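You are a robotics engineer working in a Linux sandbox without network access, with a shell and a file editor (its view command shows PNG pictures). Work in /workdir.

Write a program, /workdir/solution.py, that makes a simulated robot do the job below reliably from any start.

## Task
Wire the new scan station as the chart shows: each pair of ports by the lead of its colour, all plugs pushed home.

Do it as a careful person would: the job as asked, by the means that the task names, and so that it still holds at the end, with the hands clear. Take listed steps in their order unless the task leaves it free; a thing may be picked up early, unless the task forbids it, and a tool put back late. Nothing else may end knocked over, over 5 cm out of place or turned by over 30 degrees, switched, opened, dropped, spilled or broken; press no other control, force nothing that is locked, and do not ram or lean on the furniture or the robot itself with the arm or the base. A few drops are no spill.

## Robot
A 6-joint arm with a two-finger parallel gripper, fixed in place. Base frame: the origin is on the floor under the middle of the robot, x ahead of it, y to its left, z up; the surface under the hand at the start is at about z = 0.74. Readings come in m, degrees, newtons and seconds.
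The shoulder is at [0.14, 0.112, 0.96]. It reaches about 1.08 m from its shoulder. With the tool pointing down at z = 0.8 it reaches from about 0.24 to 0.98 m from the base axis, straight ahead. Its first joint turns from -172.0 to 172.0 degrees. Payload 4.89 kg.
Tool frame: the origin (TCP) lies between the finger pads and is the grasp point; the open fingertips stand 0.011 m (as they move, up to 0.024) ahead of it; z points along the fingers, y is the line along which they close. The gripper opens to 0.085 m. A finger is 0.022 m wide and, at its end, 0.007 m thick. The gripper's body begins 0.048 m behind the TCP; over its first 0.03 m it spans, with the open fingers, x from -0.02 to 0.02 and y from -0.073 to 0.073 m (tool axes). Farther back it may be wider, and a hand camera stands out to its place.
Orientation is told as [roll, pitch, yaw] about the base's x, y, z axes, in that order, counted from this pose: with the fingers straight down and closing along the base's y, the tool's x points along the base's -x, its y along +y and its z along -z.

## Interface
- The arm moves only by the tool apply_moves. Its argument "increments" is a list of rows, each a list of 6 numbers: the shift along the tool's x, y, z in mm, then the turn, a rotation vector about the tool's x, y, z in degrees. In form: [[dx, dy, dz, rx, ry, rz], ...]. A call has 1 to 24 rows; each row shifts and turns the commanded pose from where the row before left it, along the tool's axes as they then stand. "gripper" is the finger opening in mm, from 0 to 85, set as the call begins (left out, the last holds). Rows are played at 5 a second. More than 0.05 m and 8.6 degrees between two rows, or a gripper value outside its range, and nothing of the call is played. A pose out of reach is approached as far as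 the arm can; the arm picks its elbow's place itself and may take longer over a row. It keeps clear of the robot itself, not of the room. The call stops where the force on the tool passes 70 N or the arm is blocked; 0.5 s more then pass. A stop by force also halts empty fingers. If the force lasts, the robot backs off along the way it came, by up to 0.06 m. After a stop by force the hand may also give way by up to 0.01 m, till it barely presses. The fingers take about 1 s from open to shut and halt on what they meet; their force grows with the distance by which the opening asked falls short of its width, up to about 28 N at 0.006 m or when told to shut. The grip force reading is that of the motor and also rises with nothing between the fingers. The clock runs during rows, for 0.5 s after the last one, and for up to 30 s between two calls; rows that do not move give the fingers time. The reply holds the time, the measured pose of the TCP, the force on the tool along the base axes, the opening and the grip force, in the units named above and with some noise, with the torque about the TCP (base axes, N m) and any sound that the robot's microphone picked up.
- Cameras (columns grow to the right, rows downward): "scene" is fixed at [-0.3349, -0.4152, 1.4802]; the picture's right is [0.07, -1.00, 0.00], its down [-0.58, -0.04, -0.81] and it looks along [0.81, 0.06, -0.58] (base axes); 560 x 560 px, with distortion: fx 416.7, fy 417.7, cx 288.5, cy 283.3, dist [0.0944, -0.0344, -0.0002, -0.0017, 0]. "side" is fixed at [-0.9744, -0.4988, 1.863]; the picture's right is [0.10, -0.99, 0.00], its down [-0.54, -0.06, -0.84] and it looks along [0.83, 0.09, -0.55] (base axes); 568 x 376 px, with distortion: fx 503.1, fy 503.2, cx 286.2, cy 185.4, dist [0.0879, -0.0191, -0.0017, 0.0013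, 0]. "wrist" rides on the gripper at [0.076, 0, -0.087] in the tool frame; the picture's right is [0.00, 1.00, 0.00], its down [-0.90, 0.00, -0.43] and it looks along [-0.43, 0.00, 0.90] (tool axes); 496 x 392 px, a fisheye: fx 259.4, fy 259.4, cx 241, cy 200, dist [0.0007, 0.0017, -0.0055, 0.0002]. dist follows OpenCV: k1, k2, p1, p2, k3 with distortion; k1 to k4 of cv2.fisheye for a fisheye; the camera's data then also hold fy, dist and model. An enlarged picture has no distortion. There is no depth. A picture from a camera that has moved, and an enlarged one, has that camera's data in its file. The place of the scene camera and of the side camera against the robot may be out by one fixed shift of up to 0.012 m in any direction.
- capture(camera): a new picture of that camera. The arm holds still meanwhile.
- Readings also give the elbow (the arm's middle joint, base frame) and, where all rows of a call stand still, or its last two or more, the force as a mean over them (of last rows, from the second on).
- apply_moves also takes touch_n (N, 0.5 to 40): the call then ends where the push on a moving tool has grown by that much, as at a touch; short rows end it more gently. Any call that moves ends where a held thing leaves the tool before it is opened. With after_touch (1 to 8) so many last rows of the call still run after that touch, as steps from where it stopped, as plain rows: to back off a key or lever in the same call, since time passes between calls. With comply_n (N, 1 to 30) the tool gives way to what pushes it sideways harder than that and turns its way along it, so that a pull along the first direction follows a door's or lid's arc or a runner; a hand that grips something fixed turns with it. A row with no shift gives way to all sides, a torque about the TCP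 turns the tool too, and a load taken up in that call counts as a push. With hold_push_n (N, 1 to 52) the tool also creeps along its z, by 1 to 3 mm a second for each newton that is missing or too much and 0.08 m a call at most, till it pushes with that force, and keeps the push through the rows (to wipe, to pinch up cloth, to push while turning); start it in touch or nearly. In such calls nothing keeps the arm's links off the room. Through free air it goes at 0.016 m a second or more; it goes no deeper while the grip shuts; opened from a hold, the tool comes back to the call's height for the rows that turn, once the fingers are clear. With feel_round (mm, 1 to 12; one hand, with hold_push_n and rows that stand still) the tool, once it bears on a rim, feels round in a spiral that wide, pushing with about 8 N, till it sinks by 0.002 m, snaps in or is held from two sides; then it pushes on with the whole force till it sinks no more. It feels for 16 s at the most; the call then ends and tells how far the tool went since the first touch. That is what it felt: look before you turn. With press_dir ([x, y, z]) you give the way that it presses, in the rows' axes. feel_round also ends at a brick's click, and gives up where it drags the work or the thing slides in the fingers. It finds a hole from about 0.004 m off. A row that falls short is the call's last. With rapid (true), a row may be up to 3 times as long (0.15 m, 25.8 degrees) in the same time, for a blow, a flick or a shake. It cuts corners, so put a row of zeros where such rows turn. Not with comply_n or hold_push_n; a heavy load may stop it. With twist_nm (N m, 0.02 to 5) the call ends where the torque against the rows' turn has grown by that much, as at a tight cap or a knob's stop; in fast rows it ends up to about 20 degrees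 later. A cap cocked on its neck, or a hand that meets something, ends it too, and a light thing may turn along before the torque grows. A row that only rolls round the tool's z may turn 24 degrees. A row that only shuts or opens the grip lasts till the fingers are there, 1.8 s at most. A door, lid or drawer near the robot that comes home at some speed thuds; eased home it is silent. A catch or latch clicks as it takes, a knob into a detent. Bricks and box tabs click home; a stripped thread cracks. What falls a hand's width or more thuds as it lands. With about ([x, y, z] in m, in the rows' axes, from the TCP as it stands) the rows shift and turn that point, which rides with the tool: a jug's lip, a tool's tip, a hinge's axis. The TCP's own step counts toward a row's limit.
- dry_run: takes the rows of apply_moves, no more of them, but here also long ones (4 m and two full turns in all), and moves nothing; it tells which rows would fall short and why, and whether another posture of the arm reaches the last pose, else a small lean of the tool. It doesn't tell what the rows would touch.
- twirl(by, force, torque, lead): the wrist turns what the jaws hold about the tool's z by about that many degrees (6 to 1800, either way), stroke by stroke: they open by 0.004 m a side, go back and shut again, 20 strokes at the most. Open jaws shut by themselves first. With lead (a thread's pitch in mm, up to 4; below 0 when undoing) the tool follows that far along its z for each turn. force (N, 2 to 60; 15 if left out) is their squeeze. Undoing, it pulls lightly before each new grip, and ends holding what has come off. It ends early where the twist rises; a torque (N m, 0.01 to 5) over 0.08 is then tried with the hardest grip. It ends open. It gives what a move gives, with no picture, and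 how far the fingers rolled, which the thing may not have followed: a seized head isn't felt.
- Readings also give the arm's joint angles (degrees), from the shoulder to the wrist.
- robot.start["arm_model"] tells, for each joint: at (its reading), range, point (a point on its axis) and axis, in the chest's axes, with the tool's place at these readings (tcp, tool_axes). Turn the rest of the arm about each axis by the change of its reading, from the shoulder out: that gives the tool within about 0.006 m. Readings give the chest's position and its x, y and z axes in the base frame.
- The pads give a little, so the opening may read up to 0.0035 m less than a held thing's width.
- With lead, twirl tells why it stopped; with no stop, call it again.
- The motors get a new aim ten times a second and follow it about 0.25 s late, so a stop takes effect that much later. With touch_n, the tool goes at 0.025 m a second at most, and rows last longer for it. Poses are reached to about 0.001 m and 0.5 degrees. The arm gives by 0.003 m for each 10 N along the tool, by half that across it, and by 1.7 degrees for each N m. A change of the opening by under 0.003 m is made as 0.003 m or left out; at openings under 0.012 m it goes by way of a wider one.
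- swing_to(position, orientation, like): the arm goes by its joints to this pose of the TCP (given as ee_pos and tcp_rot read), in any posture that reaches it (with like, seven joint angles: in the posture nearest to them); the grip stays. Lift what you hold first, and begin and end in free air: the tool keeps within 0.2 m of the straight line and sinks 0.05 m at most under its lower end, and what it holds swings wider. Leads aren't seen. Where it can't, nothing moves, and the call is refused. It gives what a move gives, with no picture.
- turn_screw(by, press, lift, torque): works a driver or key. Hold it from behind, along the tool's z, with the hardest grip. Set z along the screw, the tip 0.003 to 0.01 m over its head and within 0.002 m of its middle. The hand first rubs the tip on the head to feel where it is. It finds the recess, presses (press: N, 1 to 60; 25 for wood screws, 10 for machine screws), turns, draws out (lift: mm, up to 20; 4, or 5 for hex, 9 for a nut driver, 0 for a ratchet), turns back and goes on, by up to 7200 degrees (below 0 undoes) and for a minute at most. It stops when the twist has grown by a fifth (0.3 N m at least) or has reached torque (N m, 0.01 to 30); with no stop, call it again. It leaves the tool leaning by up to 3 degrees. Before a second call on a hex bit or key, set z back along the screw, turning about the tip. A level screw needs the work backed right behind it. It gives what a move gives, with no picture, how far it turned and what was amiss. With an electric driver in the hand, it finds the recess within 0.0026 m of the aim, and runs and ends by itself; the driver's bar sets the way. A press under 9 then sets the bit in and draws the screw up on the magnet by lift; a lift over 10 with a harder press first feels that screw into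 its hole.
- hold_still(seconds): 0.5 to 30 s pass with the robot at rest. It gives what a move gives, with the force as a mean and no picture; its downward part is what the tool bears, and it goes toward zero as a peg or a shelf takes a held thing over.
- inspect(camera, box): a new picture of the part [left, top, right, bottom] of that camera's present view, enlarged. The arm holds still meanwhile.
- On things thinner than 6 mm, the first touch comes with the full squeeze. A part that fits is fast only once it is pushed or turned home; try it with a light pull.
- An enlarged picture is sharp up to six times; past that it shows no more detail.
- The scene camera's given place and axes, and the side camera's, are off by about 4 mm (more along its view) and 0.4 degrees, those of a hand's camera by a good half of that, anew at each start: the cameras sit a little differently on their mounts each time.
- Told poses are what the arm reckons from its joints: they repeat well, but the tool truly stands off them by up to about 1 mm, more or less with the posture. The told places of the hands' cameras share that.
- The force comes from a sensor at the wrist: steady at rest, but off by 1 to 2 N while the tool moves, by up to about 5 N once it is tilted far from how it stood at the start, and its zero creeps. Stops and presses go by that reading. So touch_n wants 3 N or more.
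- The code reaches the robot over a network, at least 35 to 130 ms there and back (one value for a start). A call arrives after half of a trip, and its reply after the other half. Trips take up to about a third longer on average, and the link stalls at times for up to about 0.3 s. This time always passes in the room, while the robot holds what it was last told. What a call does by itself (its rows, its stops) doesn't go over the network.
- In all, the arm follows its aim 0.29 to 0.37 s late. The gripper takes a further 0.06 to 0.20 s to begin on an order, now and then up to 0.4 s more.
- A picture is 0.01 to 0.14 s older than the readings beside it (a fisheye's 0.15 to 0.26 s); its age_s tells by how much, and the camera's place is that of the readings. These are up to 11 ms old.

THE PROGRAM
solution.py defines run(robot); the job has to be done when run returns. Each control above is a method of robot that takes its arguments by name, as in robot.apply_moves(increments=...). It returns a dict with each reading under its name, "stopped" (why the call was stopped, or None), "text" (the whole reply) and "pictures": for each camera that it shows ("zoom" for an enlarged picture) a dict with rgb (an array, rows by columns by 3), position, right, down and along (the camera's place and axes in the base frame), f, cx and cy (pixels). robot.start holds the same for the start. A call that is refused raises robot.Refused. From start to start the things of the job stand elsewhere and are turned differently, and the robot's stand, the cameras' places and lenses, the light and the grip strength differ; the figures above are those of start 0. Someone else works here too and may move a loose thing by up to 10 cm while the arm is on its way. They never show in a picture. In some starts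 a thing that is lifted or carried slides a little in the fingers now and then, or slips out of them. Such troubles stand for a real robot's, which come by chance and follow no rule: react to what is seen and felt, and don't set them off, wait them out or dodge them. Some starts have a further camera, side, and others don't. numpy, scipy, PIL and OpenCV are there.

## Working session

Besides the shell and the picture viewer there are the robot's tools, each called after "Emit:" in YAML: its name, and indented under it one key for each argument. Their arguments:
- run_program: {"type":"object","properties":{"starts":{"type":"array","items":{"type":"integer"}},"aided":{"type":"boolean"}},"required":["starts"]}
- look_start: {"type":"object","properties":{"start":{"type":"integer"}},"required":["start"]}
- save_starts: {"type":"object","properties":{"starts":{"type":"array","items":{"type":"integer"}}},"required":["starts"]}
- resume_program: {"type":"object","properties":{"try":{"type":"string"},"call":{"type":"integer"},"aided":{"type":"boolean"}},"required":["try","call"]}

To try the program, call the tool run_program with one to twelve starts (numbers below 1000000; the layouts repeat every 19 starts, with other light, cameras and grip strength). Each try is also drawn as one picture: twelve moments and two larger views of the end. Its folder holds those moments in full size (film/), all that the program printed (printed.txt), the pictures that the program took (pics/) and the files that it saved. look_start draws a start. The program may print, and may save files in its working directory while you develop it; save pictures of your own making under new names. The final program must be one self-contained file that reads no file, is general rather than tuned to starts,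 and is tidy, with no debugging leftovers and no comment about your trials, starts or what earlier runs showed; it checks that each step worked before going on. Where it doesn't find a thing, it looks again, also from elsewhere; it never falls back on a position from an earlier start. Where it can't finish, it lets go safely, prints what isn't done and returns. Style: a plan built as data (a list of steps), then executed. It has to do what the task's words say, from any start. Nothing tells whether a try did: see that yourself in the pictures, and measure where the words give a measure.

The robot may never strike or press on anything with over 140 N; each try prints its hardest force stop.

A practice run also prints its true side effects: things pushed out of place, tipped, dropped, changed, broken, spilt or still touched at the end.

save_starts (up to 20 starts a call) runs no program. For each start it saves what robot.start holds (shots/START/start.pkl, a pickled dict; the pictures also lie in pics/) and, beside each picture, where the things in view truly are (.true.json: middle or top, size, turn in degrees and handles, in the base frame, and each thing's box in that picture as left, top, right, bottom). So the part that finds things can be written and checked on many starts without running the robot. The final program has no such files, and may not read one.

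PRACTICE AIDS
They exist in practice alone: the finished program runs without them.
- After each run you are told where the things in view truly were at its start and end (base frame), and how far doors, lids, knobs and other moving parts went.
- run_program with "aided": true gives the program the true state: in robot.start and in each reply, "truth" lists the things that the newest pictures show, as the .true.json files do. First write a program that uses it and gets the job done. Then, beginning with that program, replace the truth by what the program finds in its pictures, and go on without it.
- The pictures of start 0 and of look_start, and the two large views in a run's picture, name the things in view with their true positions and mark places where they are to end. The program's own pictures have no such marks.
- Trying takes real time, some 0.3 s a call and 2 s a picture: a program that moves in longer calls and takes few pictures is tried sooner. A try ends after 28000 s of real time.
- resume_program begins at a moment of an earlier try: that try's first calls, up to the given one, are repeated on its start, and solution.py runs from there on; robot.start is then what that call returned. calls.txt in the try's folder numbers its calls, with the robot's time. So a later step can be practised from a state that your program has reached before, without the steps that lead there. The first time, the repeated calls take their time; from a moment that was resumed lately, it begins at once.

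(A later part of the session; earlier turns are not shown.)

```bash
cd /workdir && sed -n 1,420p solution.py
```

```text
"""Wires the scan station as its chart shows.

The program finds the row of devices, measures the ports with the hand camera, reads the
chart, and then plugs the leads in one plug at a time. Lengths are in metres. The station
frame has its origin on the table under the port TERMINAL 2, x to the right along the
fronts, y into the devices and z up.
"""
import functools
import itertools
from dataclasses import dataclass, field

import cv2
import numpy as np
from PIL import Image, ImageDraw, ImageFont
from scipy import ndimage
from scipy.optimize import least_squares, linear_sum_assignment
from scipy.spatial.transform import Rotation

MM = 0.001
UP = np.array([0.0, 0.0, 1.0])
TABLE_Z = 0.74
TABLE_X, TABLE_Y = (-0.62, 0.68), (-0.335, -0.003)


# --------------------------------------------------------------------------- the things

@dataclass(frozen=True)
class Kind:
    """Measures of a type of plug and of the opening that takes it."""
    name: str
    width: float
    height: float
    tip: float
    tip_size: tuple
    hole: tuple


DC = Kind("DC", 13 * MM, 13 * MM, 10 * MM, (5.5 * MM, 5.5 * MM), (6.6 * MM, 6.6 * MM))
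USB = Kind("USB", 18 * MM, 11 * MM, 9 * MM, (12 * MM, 4.5 * MM), (13.2 * MM, 5.7 * MM))
LAN = Kind("LAN", 16 * MM, 14 * MM, 13 * MM, (11.7 * MM, 8 * MM), (12.9 * MM, 9.2 * MM))
BODY = 28 * MM
BOOT = 10 * MM
CABLE = 4 * MM


@dataclass(frozen=True)
class Port:
    """A port: its name on the chart, its place along the fronts, and its device's shade."""
    name: str
    kind: Kind
    x: float
    dark: bool


@dataclass(frozen=True)
class Lead:
    """A lead and the two ports that the chart gives it, the left one first."""
    colour: str
    ports: tuple

    @property
    def kind(self):
        return self.ports[0].kind

    def other(self, port):
        return self.ports[1 - self.ports.index(port)]


PORT_HEIGHT = 40 * MM
PORTS = (
    Port("PRINTER DC", DC, -350 * MM, False), Port("PRINTER USB", USB, -300 * MM, False),
    Port("POWER A", DC, -207 * MM, True), Port("POWER B", DC, -163 * MM, True),
    Port("TERMINAL DC", DC, -84 * MM, True), Port("TERMINAL 1", USB, -42 * MM, True),
    Port("TERMINAL 2", USB, 0.0, True), Port("TERMINAL 3", USB, 42 * MM, True),
    Port("TERMINAL LAN", LAN, 84 * MM, True), Port("NETWORK LAN", LAN, 168 * MM, False),
    Port("SCANNER USB", USB, 263 * MM, True), Port("SCALE USB", USB, 360 * MM, False))

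# Housings as left, right, front, back and top in mm, then their grey value.
HOUSINGS = (
    (-390, -260, 0, 165, 90, 120), (-380, -270, 15, 125, 122, 45), (-233, -137, 0, 120, 74, 45),
    (-110, 110, 0, 85, 74, 45), (136, 200, 0, 86, 74, 200), (227, 299, 0, 96, 74, 40),
    (325, 465, 0, 150, 84, 90))


# ---------------------------------------------------------------------------- geometry

@dataclass
class Pose:
    """A place and three axes (the columns of R)."""
    p: np.ndarray
    R: np.ndarray

    def __mul__(self, other):
        return Pose(self.p + self.R @ other.p, self.R @ other.R)

    def __call__(self, points):
        return np.asarray(points, float) @ self.R.T + self.p

    def inverse(self):
        return Pose(-self.R.T @ self.p, self.R.T)

    def nudged(self, step):
        """Shifted (mm) and turned (degrees) along its own axes."""
        step = np.asarray(step, float)
        return self * Pose(step[:3] * MM, Rotation.from_rotvec(np.radians(step[3:])).as_matrix())

    def shifted(self, shift):
        return Pose(self.p + shift, self.R)


HERE = Pose(np.zeros(3), np.eye(3))


def turn(axis, degrees):
    return Rotation.from_euler(axis, degrees, degrees=True).as_matrix()


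def yaw_of(R):
    return np.degrees(np.arctan2(R[1, 0], R[0, 0]))


def unit(v):
    v = np.asarray(v, float)
    return v / np.maximum(np.linalg.norm(v, axis=-1, keepdims=True), 1e-12)


def box_corners(low, high):
    return np.array(list(itertools.product(*zip(low, high))))


def grey(rgb):
    return cv2.cvtColor(np.asarray(rgb, np.float32), cv2.COLOR_RGB2GRAY)


def blur(image, sigma):
    return cv2.GaussianBlur(image, (0, 0), sigma)


class View:
    """A picture with its camera; the pose's axes are right, down and along."""

    def __init__(self, picture, pose=None):
        self.picture = picture
        self.rgb = np.asarray(picture["rgb"], np.float32)
        self.pose = pose or Pose(np.array(picture["position"], float),
                                 np.array([picture[k] for k in ("right", "down", "along")], float).T)

    def at(self, pose):
        return View(self.picture, pose)

    def pixels(self, points, pose=None):
        pose, pic = pose or self.pose, self.picture
        x, y, z = np.moveaxis((np.asarray(points, float) - pose.p) @ pose.R, -1, 0)
        if pic.get("model") == "fisheye":
            r = np.hypot(x, y) + 1e-12
            t = np.arctan2(r, z)
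            scale = t * np.polyval([*pic["dist"][::-1], 1], t * t) / r
            a, b = np.where(t < 1.1, x * scale, 9), y * scale
        else:
            z = np.maximum(z, 1e-6)
            a, b = x / z, y / z
            if pic.get("model"):
                k1, k2, p1, p2, k3 = pic["dist"]
                r2 = np.minimum(a * a + b * b, 1.5)
                scale = np.polyval([k3, k2, k1, 1], r2)
                a, b = (a * scale + 2 * p1 * a * b + p2 * (r2 + 2 * a * a),
                        b * scale + 2 * p2 * a * b + p1 * (r2 + 2 * b * b))
        return np.stack([pic["f"] * a + pic["cx"], pic.get("fy", pic["f"]) * b + pic["cy"]], -1)

    def holds(self, uv, margin=0):
        rows, cols = self.rgb.shape[:2]
        return ((uv[..., 0] >= margin) & (uv[..., 0] <= cols - 1 - margin)
                & (uv[..., 1] >= margin) & (uv[..., 1] <= rows - 1 - margin))

    def plane(self, corner, right, down, shape, image=None):
        """The picture laid onto a plane's grid, and where it covers that grid."""
        rows, cols = np.indices(shape)
        uv = self.pixels(corner + cols[..., None] * right + rows[..., None] * down)
        return sample(self.rgb if image is None else image, uv), self.holds(uv)


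def sample(image, uv):
    uv = np.clip(uv, -9999, 9999).astype(np.float32)
    return cv2.remap(image, uv[..., 0], uv[..., 1], cv2.INTER_LINEAR, borderMode=cv2.BORDER_REPLICATE)


def peak(scores):
    """The highest score with its column and row, to a fraction of a cell."""
    _, best, _, (x, y) = cv2.minMaxLoc(scores)
    if not (0 < x < scores.shape[1] - 1 and 0 < y < scores.shape[0] - 1):
        return -1.0, np.array([x, y], float)
    lines = (scores[y, x - 1:x + 2], scores[y - 1:y + 2, x])
    return best, np.array([x, y]) + [0.5 * (a - c) / min(a - 2 * b + c, -1e-9) for a, b, c in lines]


class Trouble(Exception):
    """A step that did not work."""


# A step fails in one of these ways; all but the first come from a picture that cannot be worked with.
MISHAPS = (Trouble, ValueError, IndexError, cv2.error)


# ------------------------------------------------------------------ finding the station

def station_marks():
    """Points on the housings and on the table round them, with their look (shade, tan)."""
    marks = []
    for left, right, front, back, top, shade in HOUSINGS:
        xs = np.arange(left + 12, right - 11, 20)
        higher = [h for h in HOUSINGS if h[4] > top]
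        for x, y in itertools.product(xs, np.arange(front + 12, back - 11, 30)):
            if not any(h[0] - 15 < x < h[1] + 15 and h[2] - 15 < y < h[3] + 40 for h in higher):
                marks.append((x, y, top, shade, 0))
        if front == 0:
            marks += [(x, 0, z, 0.75 * shade, 0.2) for x in xs for z in (20, 55)]
    marks += [(x, y, z, 25, 0) for x in range(-80, 81, 32) for y, z in ((105, 130), (120, 200))]
    marks += [(x, y, 0, 135, 1) for x in range(-480, 561, 30) for y in (-22, -60, -200)]
    marks += [(x, y, 0, 135, 1) for x in (-470, 560) for y in range(0, 121, 30)]
    marks = np.array(marks, float)
    return marks[:, :3] * MM, np.stack([np.log(marks[:, 3]), marks[:, 4]], 1)


def station_scores(view, centre, reach, cell, yaws):
    """How well the picture fits the station at each yaw and cell (x, y) round the centre."""
    points, looks = station_marks()
    pad, size = int(0.7 / cell), 2 * int(reach / cell) + 1
    total = size + 2 * pad
    rgb = blur(view.rgb, 1.0) + 6
    look = np.dstack([np.log(grey(rgb)), np.clip((rgb[..., 0] - rgb[..., 2]) / rgb.sum(2), -0.05, 0.2),
                      np.ones(rgb.shape[:2], np.float32)])
    if view.picture.get("model") == "fisheye":
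        look[int(0.58 * len(look)):, :, 2] = 0
    layers = {}
    for z in set(points[:, 2]):
        corner = np.array([*(centre[:2] - (total // 2) * cell), TABLE_Z + z])
        image, seen = view.plane(corner, np.array([0, cell, 0]), np.array([cell, 0, 0]), (total, total), look)
        seen = (seen & (image[..., 2] > 0.99)).astype(np.float32)[..., None]
        image = (image[..., :2] - [4.3, 0.05]).astype(np.float32) * seen
        layers[z] = np.dstack([image, image * image, seen])
    kinds, members = np.unique(looks, axis=0, return_inverse=True)
    scores = []
    for yaw in yaws:
        cells = np.rint((points @ turn("z", yaw).T)[:, :2] / cell).astype(int) + pad
        sums = np.zeros((len(kinds), size, size, 5), np.float32)
        for (i, j), z, member in zip(cells, points[:, 2], members.ravel()):
            sums[member] += layers[z][i:i + size, j:j + size]
        count = sums[..., 4:].sum(0) + 1e-6
        weights = kinds[:, None, None, :].astype(np.float32)
        mean, model = sums[..., :2].sum(0) / count, (sums[..., 4:] * weights).sum(0) / count
        spread = sums[..., 2:4].sum(0) / count - mean ** 2
        model_spread = (sums[..., 4:] * weights ** 2).sum(0) / count - model ** 2
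        joint = (sums[..., :2] * weights).sum(0) / count - mean * model
        fit = joint / np.sqrt((np.abs(spread) + [0.02, 1e-4]) * (np.abs(model_spread) + 0.02))
        scores.append(fit.mean(-1) * count[..., 0] / len(points))
    return np.array(scores)


def search_station(views, centre, reach, cell, yaws):
    """The station's pose that fits the pictures best, and its mean score."""
    scores = sum(station_scores(view, centre, reach, cell, yaws) for view in views)
    k, i, j = np.unravel_index(np.argmax(scores), scores.shape)
    x, y = centre[:2] + (np.array([i, j]) - scores.shape[1] // 2) * cell
    return Pose(np.array([x, y, TABLE_Z]), turn("z", yaws[k])), scores[k, i, j] / len(views)


def rough_station(views, near=None):
    """Searches all round the robot, unless a pose is known, and then more finely."""
    near = near or search_station(views, np.zeros(3), 1.05, 0.02, np.arange(0, 360, 4.0))[0]
    return search_station(views, near.p, 0.05, 0.004, yaw_of(near.R) + np.arange(-5, 5.1, 0.5))


# ------------------------------------------------------------------ measuring the ports

def port_place(port):
    return np.array([port.x, 0.0, PORT_HEIGHT])


def port_template(port, cell, softness):
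    """A port as seen from the front: a dark opening in a light rim."""
    half = [int((size / 2 + 1.8 * MM) / cell) for size in port.kind.hole]
    x, y = np.meshgrid(*[(np.arange(8 * n + 4) - 4 * n - 1.5) * cell / 4 for n in half])
    width, height = port.kind.hole
    if port.kind is DC:
        out = np.hypot(x, y) - width / 2
    else:
        out = np.maximum(abs(x) - width / 2, abs(y) - height / 2)
    image = np.where(out < 0, 0, np.where(out < 0.7 * MM, 1, 0.1 if port.dark else 1)).astype(np.float32)
    image = cv2.resize(image, (2 * half[0] + 1, 2 * half[1] + 1), interpolation=cv2.INTER_AREA)
    return blur(image, softness / cell)


def port_scores(view, station, port, reach, cell, softness):
    """How much each spot of the front within reach of the port's place looks like that port."""
    template = port_template(port, cell, softness)
    n = int(reach / cell)
    rows, cols = n + template.shape[0] // 2, n + template.shape[1] // 2
    corner = station(port_place(port) + [-cols * cell, 0, rows * cell])
    image, _ = view.plane(corner, station.R[:, 0] * cell, -station.R[:, 2] * cell, (2 * rows + 1, 2 * cols + 1))
    return cv2.matchTemplate(blur(grey(image), 0.5 * softness / cell), template, cv2.TM_CCOEFF_NORMED)


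def find_port(view, station, port, reach):
    """The port's place on the front, or None if it does not show."""
    cell = 0.15 * MM
    if not view.holds(view.pixels(station(port_place(port))), 12):
        return None
    scores = port_scores(view, station, port, reach, cell, 0.3 * MM)
    score, spot = peak(scores)
    x, y = (spot - len(scores) // 2) * cell
    return station(port_place(port) + [x, 0, -y]) if score > 0.62 else None


def match_row(view, station):
    """Moves a rough pose of the station to where the whole row of ports fits the picture."""
    cell, reach = 0.4 * MM, 45 * MM
    dx, dy, yaw = np.meshgrid(np.arange(-24, 24.1, 0.8) * MM, np.arange(-20, 20.1, 0.8) * MM,
                              np.radians(np.arange(-3, 3.1, 0.3)), indexing="ij")
    eye = station.inverse()(view.pose.p)
    ports = [port for port in PORTS if view.holds(view.pixels(station(port_place(port))), 35)]
    total = 0
    for port in ports:
        scores = port_scores(view, station, port, reach, cell, 0.6 * MM)
        scale = -eye[1] / (dy + yaw * port.x - eye[1])
        x = eye[0] + (port.x + dx - eye[0]) * scale - port.x
        z = (PORT_HEIGHT - eye[2]) * (scale - 1)
        spots = np.stack([x, -z], -1).reshape(len(dx), -1, 2) / cell + len(scores) // 2
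        total = total + sample(scores, spots).ravel()
    if len(ports) < 4 or total.max() < 0.55 * len(ports):
        return None
    best = np.argmax(total)
    return station.nudged([dx.flat[best] / MM, dy.flat[best] / MM, 0, 0, 0, np.degrees(yaw.flat[best])])


def adjust(station, views, sightings):
    """Fits the station's pose and the hand camera's error on its mount to sighted ports.

    Each view also gets a small shift of its own, as the arm stands a little off its readings.
    Returns the station and the camera's correction.
    """
    def unpack(x):
        shifts = x[10:].reshape(-1, 3) * MM
        return station.nudged([*x[:3], 0, 0, x[3]]), HERE.nudged(x[4:10]), shifts

    def misfit(x):
        pose, fix, shifts = unpack(x)
        errors = [(view.pixels(pose([port_place(port) for port in seen]), (view.pose * fix).shifted(shift))
                   - list(seen.values())).ravel() / 0.3
                  for view, seen, shift in zip(views, sightings, shifts) if seen]
        return np.concatenate([*errors, x[:4] / [30, 30, 0.7, 5], x[4:7] / 2.0, x[7:10] / 0.25, x[10:] / 0.4])

    return unpack(least_squares(misfit, np.zeros(10 + 3 * len(views)), loss="soft_l1").x)[:2]


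# -------------------------------------------------------------------- seeing the plugs
# A plug's frame has its origin in the middle of the body, x toward the tip and z up.

# Tints as log(red / green) and log(blue / green), counted from the table's tint.
TINTS = {"blue": (-0.45, 0.67), "green": (-0.62, -0.31), "red": (0.86, 0.10), "yellow": (0.08, -0.95)}
NEUTRAL = np.array([-0.075, 0.17])
COLOURS = ("black", "blue", "red", "green", "yellow", "white")
ROUNDING = 2 * MM


def ramp(values, low, high):
    return np.clip((values - low) / (high - low), 0, 1).astype(np.float32)


def tint_and_shade(rgb, table):
    """Tint and log brightness of pixels, with the table's colour taken as plain."""
    logs = np.log(rgb * (table.mean(-1, keepdims=True) / table) + 6)
    return logs[..., [0, 2]] - logs[..., 1:2], logs.mean(-1)


def tinted(tint, colour):
    """How surely each tint is that of a coloured lead."""
    strength = np.linalg.norm(TINTS[colour])
    along = tint @ np.array(TINTS[colour]) / strength
    least = 0.36 if colour == "blue" else 0.18
    return ramp(along, least, least + 0.16) * ramp(along / (np.linalg.norm(tint, axis=-1) + 1e-6), 0.8, 0.9)


def colour_maps(view):
    """For a view from above: how surely each pixel shows each lead, and the table's colour."""
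    rgb = blur(view.rgb, 0.8)
    top = np.zeros(rgb.shape[:2], np.uint8)
    x = np.clip(view.pose.p[0] + np.array([-0.4, 0.4]), *TABLE_X)
    corners = view.pixels([(x[i], TABLE_Y[j], 0) for i, j in ((0, 0), (1, 0), (1, 1), (0, 1))])
    cv2.fillConvexPoly(top, np.clip(corners, -9999, 9999).astype(np.int32), 1)
    overall = np.median(rgb[top > 0], 0) + 1
    tint, _ = tint_and_shade(rgb, overall)
    bare = top * (np.linalg.norm(tint, axis=-1) < 0.2) * (tint @ unit(NEUTRAL) < 0.09)
    bare = cv2.erode(cv2.medianBlur(bare, 3), np.ones((3, 3), np.uint8)).astype(np.float32)[..., None]
    sums = blur(np.dstack([rgb * bare, bare]), 7 * MM * view.picture["f"] / view.pose.p[2])
    table = (sums[..., :3] + 0.01 * overall) / (sums[..., 3:] + 0.01)
    tint, shade = tint_and_shade(rgb, table)
    shade = shade - np.log(table.mean(-1) + 6)
    maps = {colour: tinted(tint, colour) for colour in TINTS}
    neutral = ramp(np.linalg.norm(tint - NEUTRAL, axis=-1), 0.24, 0.15)
    neutral *= 1 - cv2.dilate(maps["blue"], np.ones((5, 5), np.uint8))
    maps["black"] = neutral * ramp(tint[..., 1] - 0.12 * shade, 0.08, 0.16) * ramp(shade, -0.08, -0.28)
    maps["white"] = neutral * ramp(tint[..., 1], 0.0, 0.06) * ramp(shade, 0.08, 0.22)
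    return np.dstack([maps[colour] for colour in COLOURS]), overall


def plug_template(kind, heading, cell):
    """Weights that sum to one over a plug and its cord lying free, and to less elsewhere."""
    n = int(46 * MM / cell)
    y, x = np.mgrid[-n:n + 1, -n:n + 1] * cell
    along, across = np.moveaxis(np.dstack([x, y]) @ turn("z", heading)[:2, :2], -1, 0)
    across, side = abs(across), kind.width / 2
    body = (abs(along) < BODY / 2) & (across < side)
    cord = (along < -BODY / 2) & (along > -42 * MM) & (across < CABLE / 2)
    beside = (abs(along) < BODY / 2 + 5 * MM) & (across > side + MM) & (across < side + 5 * MM)
    ends = (abs(abs(along) - BODY / 2 - 3.5 * MM) < 2.5 * MM) & (across > 4.5 * MM) & (across < side + MM)
    ahead = (along > BODY / 2 + kind.tip + 2 * MM) & (along < 42 * MM) & (across < 3 * MM)
    zones = ((body, 0.8), (cord, 0.2), (beside, -0.3), (ends, -0.12), (ahead, -0.1))
    return sum(zone * (weight / zone.sum()) for zone, weight in zones).astype(np.float32)
```

```bash
cd /workdir && sed -n 1330,1685p solution.py
```

```text
    """Whether enough of a plug lies between the pads at this pose in the tool's frame."""
    return held.p[0] > -12 * MM and held.p[2] < FINGERTIP + 4.5 * MM


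def flush(plug, port):
    """Whether a plug sits straight in a port with its body against the front."""
    return plug_at(port).p[1] - plug.p[1] < 0.7 * MM and astray(plug) < 2


class Job:
    """What is known of the station, and the steps that can be taken at it."""

    def __init__(self, robot):
        self.start = robot.start
        self.hand = Hand(robot)
        self.leads = []
        self.plugged = set()
        self.unseated = {}
        self.unchecked = set()
        self.efforts = {port: Effort() for port in PORTS}
        self.table = None

    def execute(self, plan):
        for step in plan:
            step.action(self, *step.arguments)

    def travel(self, goal, **options):
        """Goes to a pose by way of a height at which the hand is clear of everything."""
        hand = self.hand
        height = max(CLEAR_HEIGHT, min(hand.pose.p[2], goal.p[2]))
        ways = [hand.within_reach(pose.shifted(UP * (height - pose.p[2])))
                for pose in (hand.pose, goal) if pose.p[2] < height - 0.01]
        hand.go(*ways, goal, **options)

    def look_down(self, aim, distance, radius, below=-20):
        self.travel(self.hand.facing(np.array(aim), hand_axes(AHEAD, 0), distance, below))
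        return self.hand.zoom(np.array(aim), radius)

    # ---- getting to know the station

    def find_station(self):
        hand = self.hand
        views = [View(picture) for picture in self.start["pictures"].values()]
        for x in (0.0, -0.12, 0.12):
            station, _ = rough_station(views)
            hand.work_in(hand.base * station)
            hand.go(hand.facing([x, -0.02, 0], hand_axes(AHEAD, 0), 0.55), opening=0.085)
            view = hand.picture()
            views.append(view.at(hand.base.inverse() * view.pose))
            station, score = rough_station(views[-1:], station)
            if score > 0.3:
                hand.work_in(hand.base * station)
                middle = np.array([x, 0, PORT_HEIGHT])
                hand.go(hand.facing(middle, hand_axes(AHEAD, 25), 0.3))
                row = match_row(hand.zoom(middle, 0.15), HERE)
                if row is not None:
                    return hand.work_in(row)
        raise Trouble("the station was not found")

    def measure_ports(self):
        hand = self.hand
        for distance in (0.26, 0.22):
            views, sightings = [], []
            for x, swing, tilt in ((-0.11, 0, 20), (-0.25, 30, 15), (-0.285, 0, 20), (-0.15, -30, 40),
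                                   (0.084, 0, 20), (0.15, 30, 40), (0.27, 0, 20), (0.22, -30, 15)):
                aim = np.array([x, 0, PORT_HEIGHT])
                hand.go(hand.facing(aim, hand_axes(AHEAD + swing, tilt), distance))
                views.append(hand.zoom(aim, 0.125))
                found = {port: find_port(views[-1], HERE, port, 7 * MM) for port in PORTS}
                sightings.append({port: views[-1].pixels(place) for port, place in found.items() if place is not None})
            station, fix = adjust(HERE, views, sightings)
            hand.work_in(station)
            hand.fix = hand.fix * fix
            if sum(map(len, sightings)) >= 2 * len(PORTS):
                return
        raise Trouble("the ports could not be measured")

    def read_chart(self):
        hand = self.hand
        for aside, tilt, distance, radius in ((0, 40, 0.5, 0.25), (0, 35, 0.55, 0.34),
                                              (-0.1, 40, 0.55, 0.34), (0.1, 45, 0.55, 0.34)):
            aim = CHART + [aside, 0, 0]
            self.travel(hand.facing(aim, hand_axes(AHEAD, tilt), distance, -4))
            costs = chart_costs(hand.zoom(aim, radius))
            self.leads = [] if costs is None else chart_leads(costs) or []
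            if self.leads:
                return
        raise Trouble("the chart could not be read")

    def survey(self, aside, below):
        """Maps the table; returns the map and the loose plug for each open port whose plug shows."""
        places = sorted((0.33, 0.02, -0.3), reverse=self.hand.pose.p[0] > 0)
        views = [self.look_down((x + aside, -0.15, 0), 0.45, 0.2, below) for x in places]
        table, loose = TableMap(views, self.leads, self.plugged), {}
        self.table = table.table
        for lead in self.leads:
            loose.update(match_plugs(lead, table.plugs(lead, self.elusive(lead)), self.plugged))
        return table, {port: plug for port, plug in loose.items() if self.efforts[port].grips < GRIPS_PER_PORT}

    def elusive(self, lead):
        return any(self.efforts[port].grips > 1 for port in lead.ports if port not in self.plugged)

    def check_ports(self):
        """Looks at the ports that are in doubt; a plug is home if it has snapped in and sits flush."""
        if "pop" in self.hand.heard:
            self.hand.heard.discard("pop")
            self.unchecked |= self.plugged
        doubts = [(lead, port) for lead in self.leads for port in lead.ports if port in self.unchecked]
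        for lead, port in sorted(doubts, key=lambda doubt: doubt[1].x, reverse=self.hand.pose.p[0] > 0):
            plug = self.plug_in_port(lead, port)
            if plug is None or port not in self.plugged or not flush(plug, port):
                self.plugged.discard(port)
                if plug is not None:
                    self.unseated[port] = plug
            self.unchecked.discard(port)

    def plug_in_port(self, lead, port):
        """The pose of the plug that shows in a port, seen from right over its rear, or None."""
        rear = plug_at(port)([-BODY / 2, 0, 0])
        picture = PlugPicture(self.look_down(rear, 0.25, 0.04, -25.5), lead, self.table, FRONT)
        plug, support = fit_plug(picture, plug_at(port), IN_PORT)
        return plug if support > 0.55 else None

    # ---- handling a plug

    def examine(self, lead, near):
        """Looks at a loose plug from above; returns its pose, the map round it, and the camera's place."""
        view = self.look_down((near[0], min(near[1] - 0.03, -0.07), 0), 0.3, 0.13)
        table = TableMap([view], self.leads, self.plugged)
        plugs = [plug for plug in table.plugs(lead, self.elusive(lead)) if np.linalg.norm(plug.p - near) < 25 * MM]
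        if not plugs:
            raise Trouble(f"the {lead.colour} plug is not where it was")
        picture = PlugPicture(view, lead, table.table)
        plug, support = fit_plug(picture, plugs[0], FROM_ABOVE)
        self.table = table.table
        return plug if support > 0.4 else plugs[0], table, view.pose.p

    def descend(self, grip):
        """Lowers the open fingers to a grip, feeling for anything that stops them short of it."""
        hand = self.hand
        hand.go(grip.nudged([0, 0, -17, 0, 0, 0]), step=CARRY, within=1 * MM)
        hand.play(hand.rows([grip], 3 * MM) + [STILL] * 2, touch_n=6)
        if np.linalg.norm(hand.pose.p - grip.p) > 2.5 * MM:
            raise Trouble("a finger landed on something")

    def let_go(self, width):
        """Opens the fingers a little and draws them up along their length."""
        hand = self.hand
        hand.grip(width + PLAY)
        hand.go(hand.pose.nudged([0, 0, -48, 0, 0, 0]), step=CARRY, opening=width + PLAY)

    def tug(self, tug):
        """Takes a lead by its cord or by a plug's tip and moves it, but no farther than it comes freely."""
        hand = self.hand
        self.travel(tug.grip.nudged([0, 0, -48, 0, 0, 0]), opening=tug.width + PLAY)
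        try:
            self.descend(tug.grip)
            if not hand.grip(0) or hand.opening < 1 * MM:
                raise Trouble("the fingers missed the lead")
            hand.play(hand.rows(tug.path, 5 * MM) + [STILL] * 2, touch_n=5)
            hand.shift((tug.grip.p[2] + 1.5 * MM - hand.pose.p[2]) * UP, 5 * MM, touch_n=4)
        finally:
            self.let_go(max(tug.width, hand.opening))

    def pick(self, lead, poses, tilt, raised):
        """Grips a plug near one of these poses after a close look; returns its pose in the tool's frame."""
        hand, kind = self.hand, lead.kind
        self.travel(grip_pose(poses[0], kind.height, tilt).nudged([0, 0, -48, 0, 0, 0]), opening=kind.width + PLAY)
        picture = PlugPicture(hand.zoom(poses[0].p, 0.036), lead, self.table)
        plug, support = best_fit(picture, poses, ON_TABLE)
        if support < 0.55:
            raise Trouble(f"the {lead.colour} plug does not show clearly")
        self.descend(grip_pose(plug, kind.height, tilt, raised))
        shut = hand.grip(0)
        held = hand.pose.inverse() * plug
        if not (shut and hand.holds(kind.width) and firm(held)):
            raise Trouble(f"the fingers do not hold the {lead.colour} plug well")
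        hand.go(hand.pose.shifted(2 * MM * UP - 22 * MM * unit(plug.R[:, 0] * [1, 1, 0])), step=CAREFUL)
        ahead = unit(held.R[:, 0] * [1, 0, 1])
        return Pose(held.p * [1, 0, 1], np.array([ahead, [0, 1, 0], np.cross(ahead, [0, 1, 0])]).T)

    def carry(self, held, goal):
        """Takes the held plug back from the fronts, over the other plugs and down to a pose."""
        hand = self.hand
        plug = hand.pose * held
        back = plug.shifted([0, min(0, -45 * MM - plug.p[1]), 0])
        over = Pose(np.array([goal.p[0], min(goal.p[1], -60 * MM), CARRY_HEIGHT]), goal.R)
        path = back, back.shifted(UP * (CARRY_HEIGHT - back.p[2])), over, goal
        hand.go(*[pose * held.inverse() for pose in path], step=CARRY)

    def measure_held(self, lead, port, held):
        """Measures how the plug sits in the fingers; returns that pose and the picture."""
        hand = self.hand
        guess = hand.pose * held
        view = hand.zoom(guess([4 * MM, 0, 0]), 0.03)
        picture = PlugPicture(view, lead, self.table, SIDES)
        plug, support = best_fit(picture, [guess.nudged([0, 0, 0, 0, droop, 0]) for droop in (0, 15, -15)], IN_HAND)
        if not hand.holds(lead.kind.width) or support < 0.6:
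            raise Trouble(f"the {lead.colour} plug does not show in the fingers")
        seat = hand.pose.inverse() * plug
        home = plug_at(port) * seat.inverse()
        fits = 7 < np.degrees(np.arcsin(home.R[1, 2])) < 45 and home([-11 * MM, 0, FINGERTIP])[1] < -1.5 * MM
        if not (firm(seat) and fits):
            raise Trouble(f"the {lead.colour} plug has slid in the fingers")
        return seat, view

    def push_home(self, kind, held):
        """Pushes the plug into the port ahead of it, eases off, and tells whether it snapped home."""
        hand = self.hand
        free = hand.force
        hand.heard.discard("snap")

        def depth():
            return (hand.pose * held)([BODY / 2 + kind.tip, 0, 0])[1]

        def push():
            return (free - hand.force)[1]

        hand.shift([0, 8 * MM, 0], 2 * MM)
        for _ in range(10):
            limit = LAST_PUSH if "snap" in hand.heard else HARDEST_PUSH if depth() > 3 * MM else FIRST_PUSH
            if push() > limit - 4 or depth() > kind.tip + 5 * MM:
                break
            hand.shift([0, min(5 * MM, (limit - push()) / STIFFNESS), 0], 2 * MM)
        for _ in range(3):
            if push() < 4:
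                break
            hand.shift([0, (2 - push()) / STIFFNESS, 0], 4 * MM)
        return "snap" in hand.heard

    def insert(self, lead, port, held):
        hand = self.hand
        self.carry(held, plug_at(port, 16 * MM))
        for lift in (0, 1.2 * MM, -1.2 * MM):
            held, view = self.measure_held(lead, port, held)
            seen = find_port(view, HERE, port, 2.5 * MM)
            offset = lift * UP + (0 if seen is None else seen - port_place(port))
            hand.go(plug_at(port, 3 * MM).shifted(offset) * held.inverse(), step=CAREFUL, within=0.35 * MM)
            self.unchecked.add(port)
            if self.push_home(lead.kind, held):
                self.plugged.add(port)
                return
            hand.go(plug_at(port, 16 * MM) * held.inverse(), step=CAREFUL)
        raise Trouble(f"the {lead.colour} plug does not go into {port.name}")

    def lay_down(self, lead, held, place):
        """Puts the held plug back on the table, feeling for it."""
        hand = self.hand
        goal = lying([place.p[0], min(place.p[1], -80 * MM)], yaw_of(place.R), lead.kind.height)
        self.carry(held, goal.shifted(18 * MM * UP))
        hand.shift(-17.5 * MM * UP, 3 * MM, touch_n=4)

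    def plug_in(self, lead, port, poses, tilt, raised=False):
        """Takes a plug to its port; if that fails, leaves it on the table."""
        held, effort = None, self.efforts[port]
        try:
            effort.hindered = True
            held = self.pick(lead, poses, tilt, raised)
            effort.hindered = False
            self.insert(lead, port, held)
        except MISHAPS:
            if held is not None and self.hand.squeeze > 10 and self.hand.opening > CABLE / 2:
                self.lay_down(lead, held, poses[0])
            raise
        finally:
            self.let_go(lead.kind.width)

    # ---- the steps of the wiring

    def connect(self, lead, port, near):
        """Plugs in a loose plug or, if the fingers have no room there, draws it into the open."""
        effort = self.efforts[port]
        effort.grips += 1
        plug, table, eye = self.examine(lead, near)
        tilt, room = Clutter(table, lead, plug).choose(plug, lead.kind.width, lead.kind.height, PLUG_TILTS)
        if (room < 0.5 * MM or effort.hindered) and len(effort.tugs) < TUGS_PER_GRIP * effort.grips:
            tug = TugChoice(lead, plug, table, effort.tugs).best()
            if tug is not None:
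                effort.grips, effort.hindered = effort.grips - 1, False
                effort.tugs.append(tug.place)
                return self.tug(tug)
        if tilt is None:
            raise Trouble(f"there is no room to grip the {lead.colour} plug")
        self.plug_in(lead, port, propped(plug, eye), tilt, raised=room < -1 * MM)

    def make_way(self, lead, port, near, coming):
        """Moves a loose plug from where cords are going to hang, if there is a better place for it."""
        self.efforts[port].moves += 1
        plug, table, _ = self.examine(lead, near)
        tug = TugChoice(lead, plug, table, [], coming).best()
        if tug is not None and tug.worth > 3 * MM:
            self.tug(tug)

    def reseat(self, lead, port):
        """Takes a plug that stands out of its port and plugs it in afresh."""
        self.efforts[port].grips += 1
        self.unchecked.add(port)
        self.plug_in(lead, port, [self.unseated.pop(port)], PLUG_TILTS[0])

    def open_ports(self):
        return [(lead, port) for lead in self.leads for port in lead.ports
                if port not in self.plugged and self.efforts[port].grips < GRIPS_PER_PORT]

    def wiring_plan(self):
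        """The steps that are left as things lie now: unseated plugs first, or else the loose ones."""
        ports = self.open_ports()
        plan = [Step(Job.reseat, (lead, port)) for lead, port in ports if port in self.unseated]
        if plan:
            return plan
        surveys = []
        for aside, below in ((0.0, -22), (0.1, -10), (-0.1, -16)):
            surveys.append(self.survey(aside, below))
            table, loose = max(surveys, key=lambda survey: len(survey[1]))
            if len(loose) == len(ports):
                break
        if not loose:
            for _, port in ports:
                self.efforts[port].grips += 1
                self.unchecked.add(port)
            raise Trouble("a loose plug does not show")
        forecast = Forecast(self.leads, loose, table)
        plan = [Step(Job.make_way, (lead, port, loose[port].p, coming))
                for lead, port, coming in forecast.endangered() if self.efforts[port].moves < 1]
        return plan + [Step(Job.connect, (lead, port, loose[port].p)) for lead, port in forecast.order()]

    def wire(self):
        """Takes the first step of a fresh plan until a look at all ports leaves nothing to be tried."""
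        for _ in range(ROUNDS):
            try:
                if not self.open_ports():
                    self.unchecked |= self.plugged
                self.check_ports()
                if not self.open_ports():
                    return
                self.execute(self.wiring_plan()[:1])
            except MISHAPS as trouble:
                print(f"Trying again: {trouble}.")

    def stand_clear(self):
        self.travel(self.hand.facing(np.array([0, -0.15, 0]), hand_axes(AHEAD, 0), 0.45, -22))


WORK = [Step(Job.find_station), Step(Job.measure_ports), Step(Job.read_chart), Step(Job.wire)]
FINISH = [Step(Job.stand_clear)]


def run(robot):
    job = Job(robot)
    for plan in (WORK, FINISH):
        try:
            job.execute(plan)
        except MISHAPS as trouble:
            print(f"Stopped: {trouble}.")
    missing = [port.name for port in PORTS if port not in job.plugged - job.unchecked]
    print("Not known to be home: " + ", ".join(missing) if missing else "All plugs are home.")
```

```bash
cd /workdir && grep -n -i -E "open\(|pickle|truth|imwrite|imread|debug|trial|start [0-9]|layout|run [0-9]|TODO|sleep" solution.py; python3 -m pyflakes solution.py 2>/dev/null; python3 -c "import ast;ast.parse(open('solution.py').read());print('ok')"; cat runs/021_*/printed.txt | sort | uniq -c
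```

```text
ok
     12 All plugs are home.
      1 Trying again: a finger landed on something.
      1 Trying again: a pose is out of reach.
```

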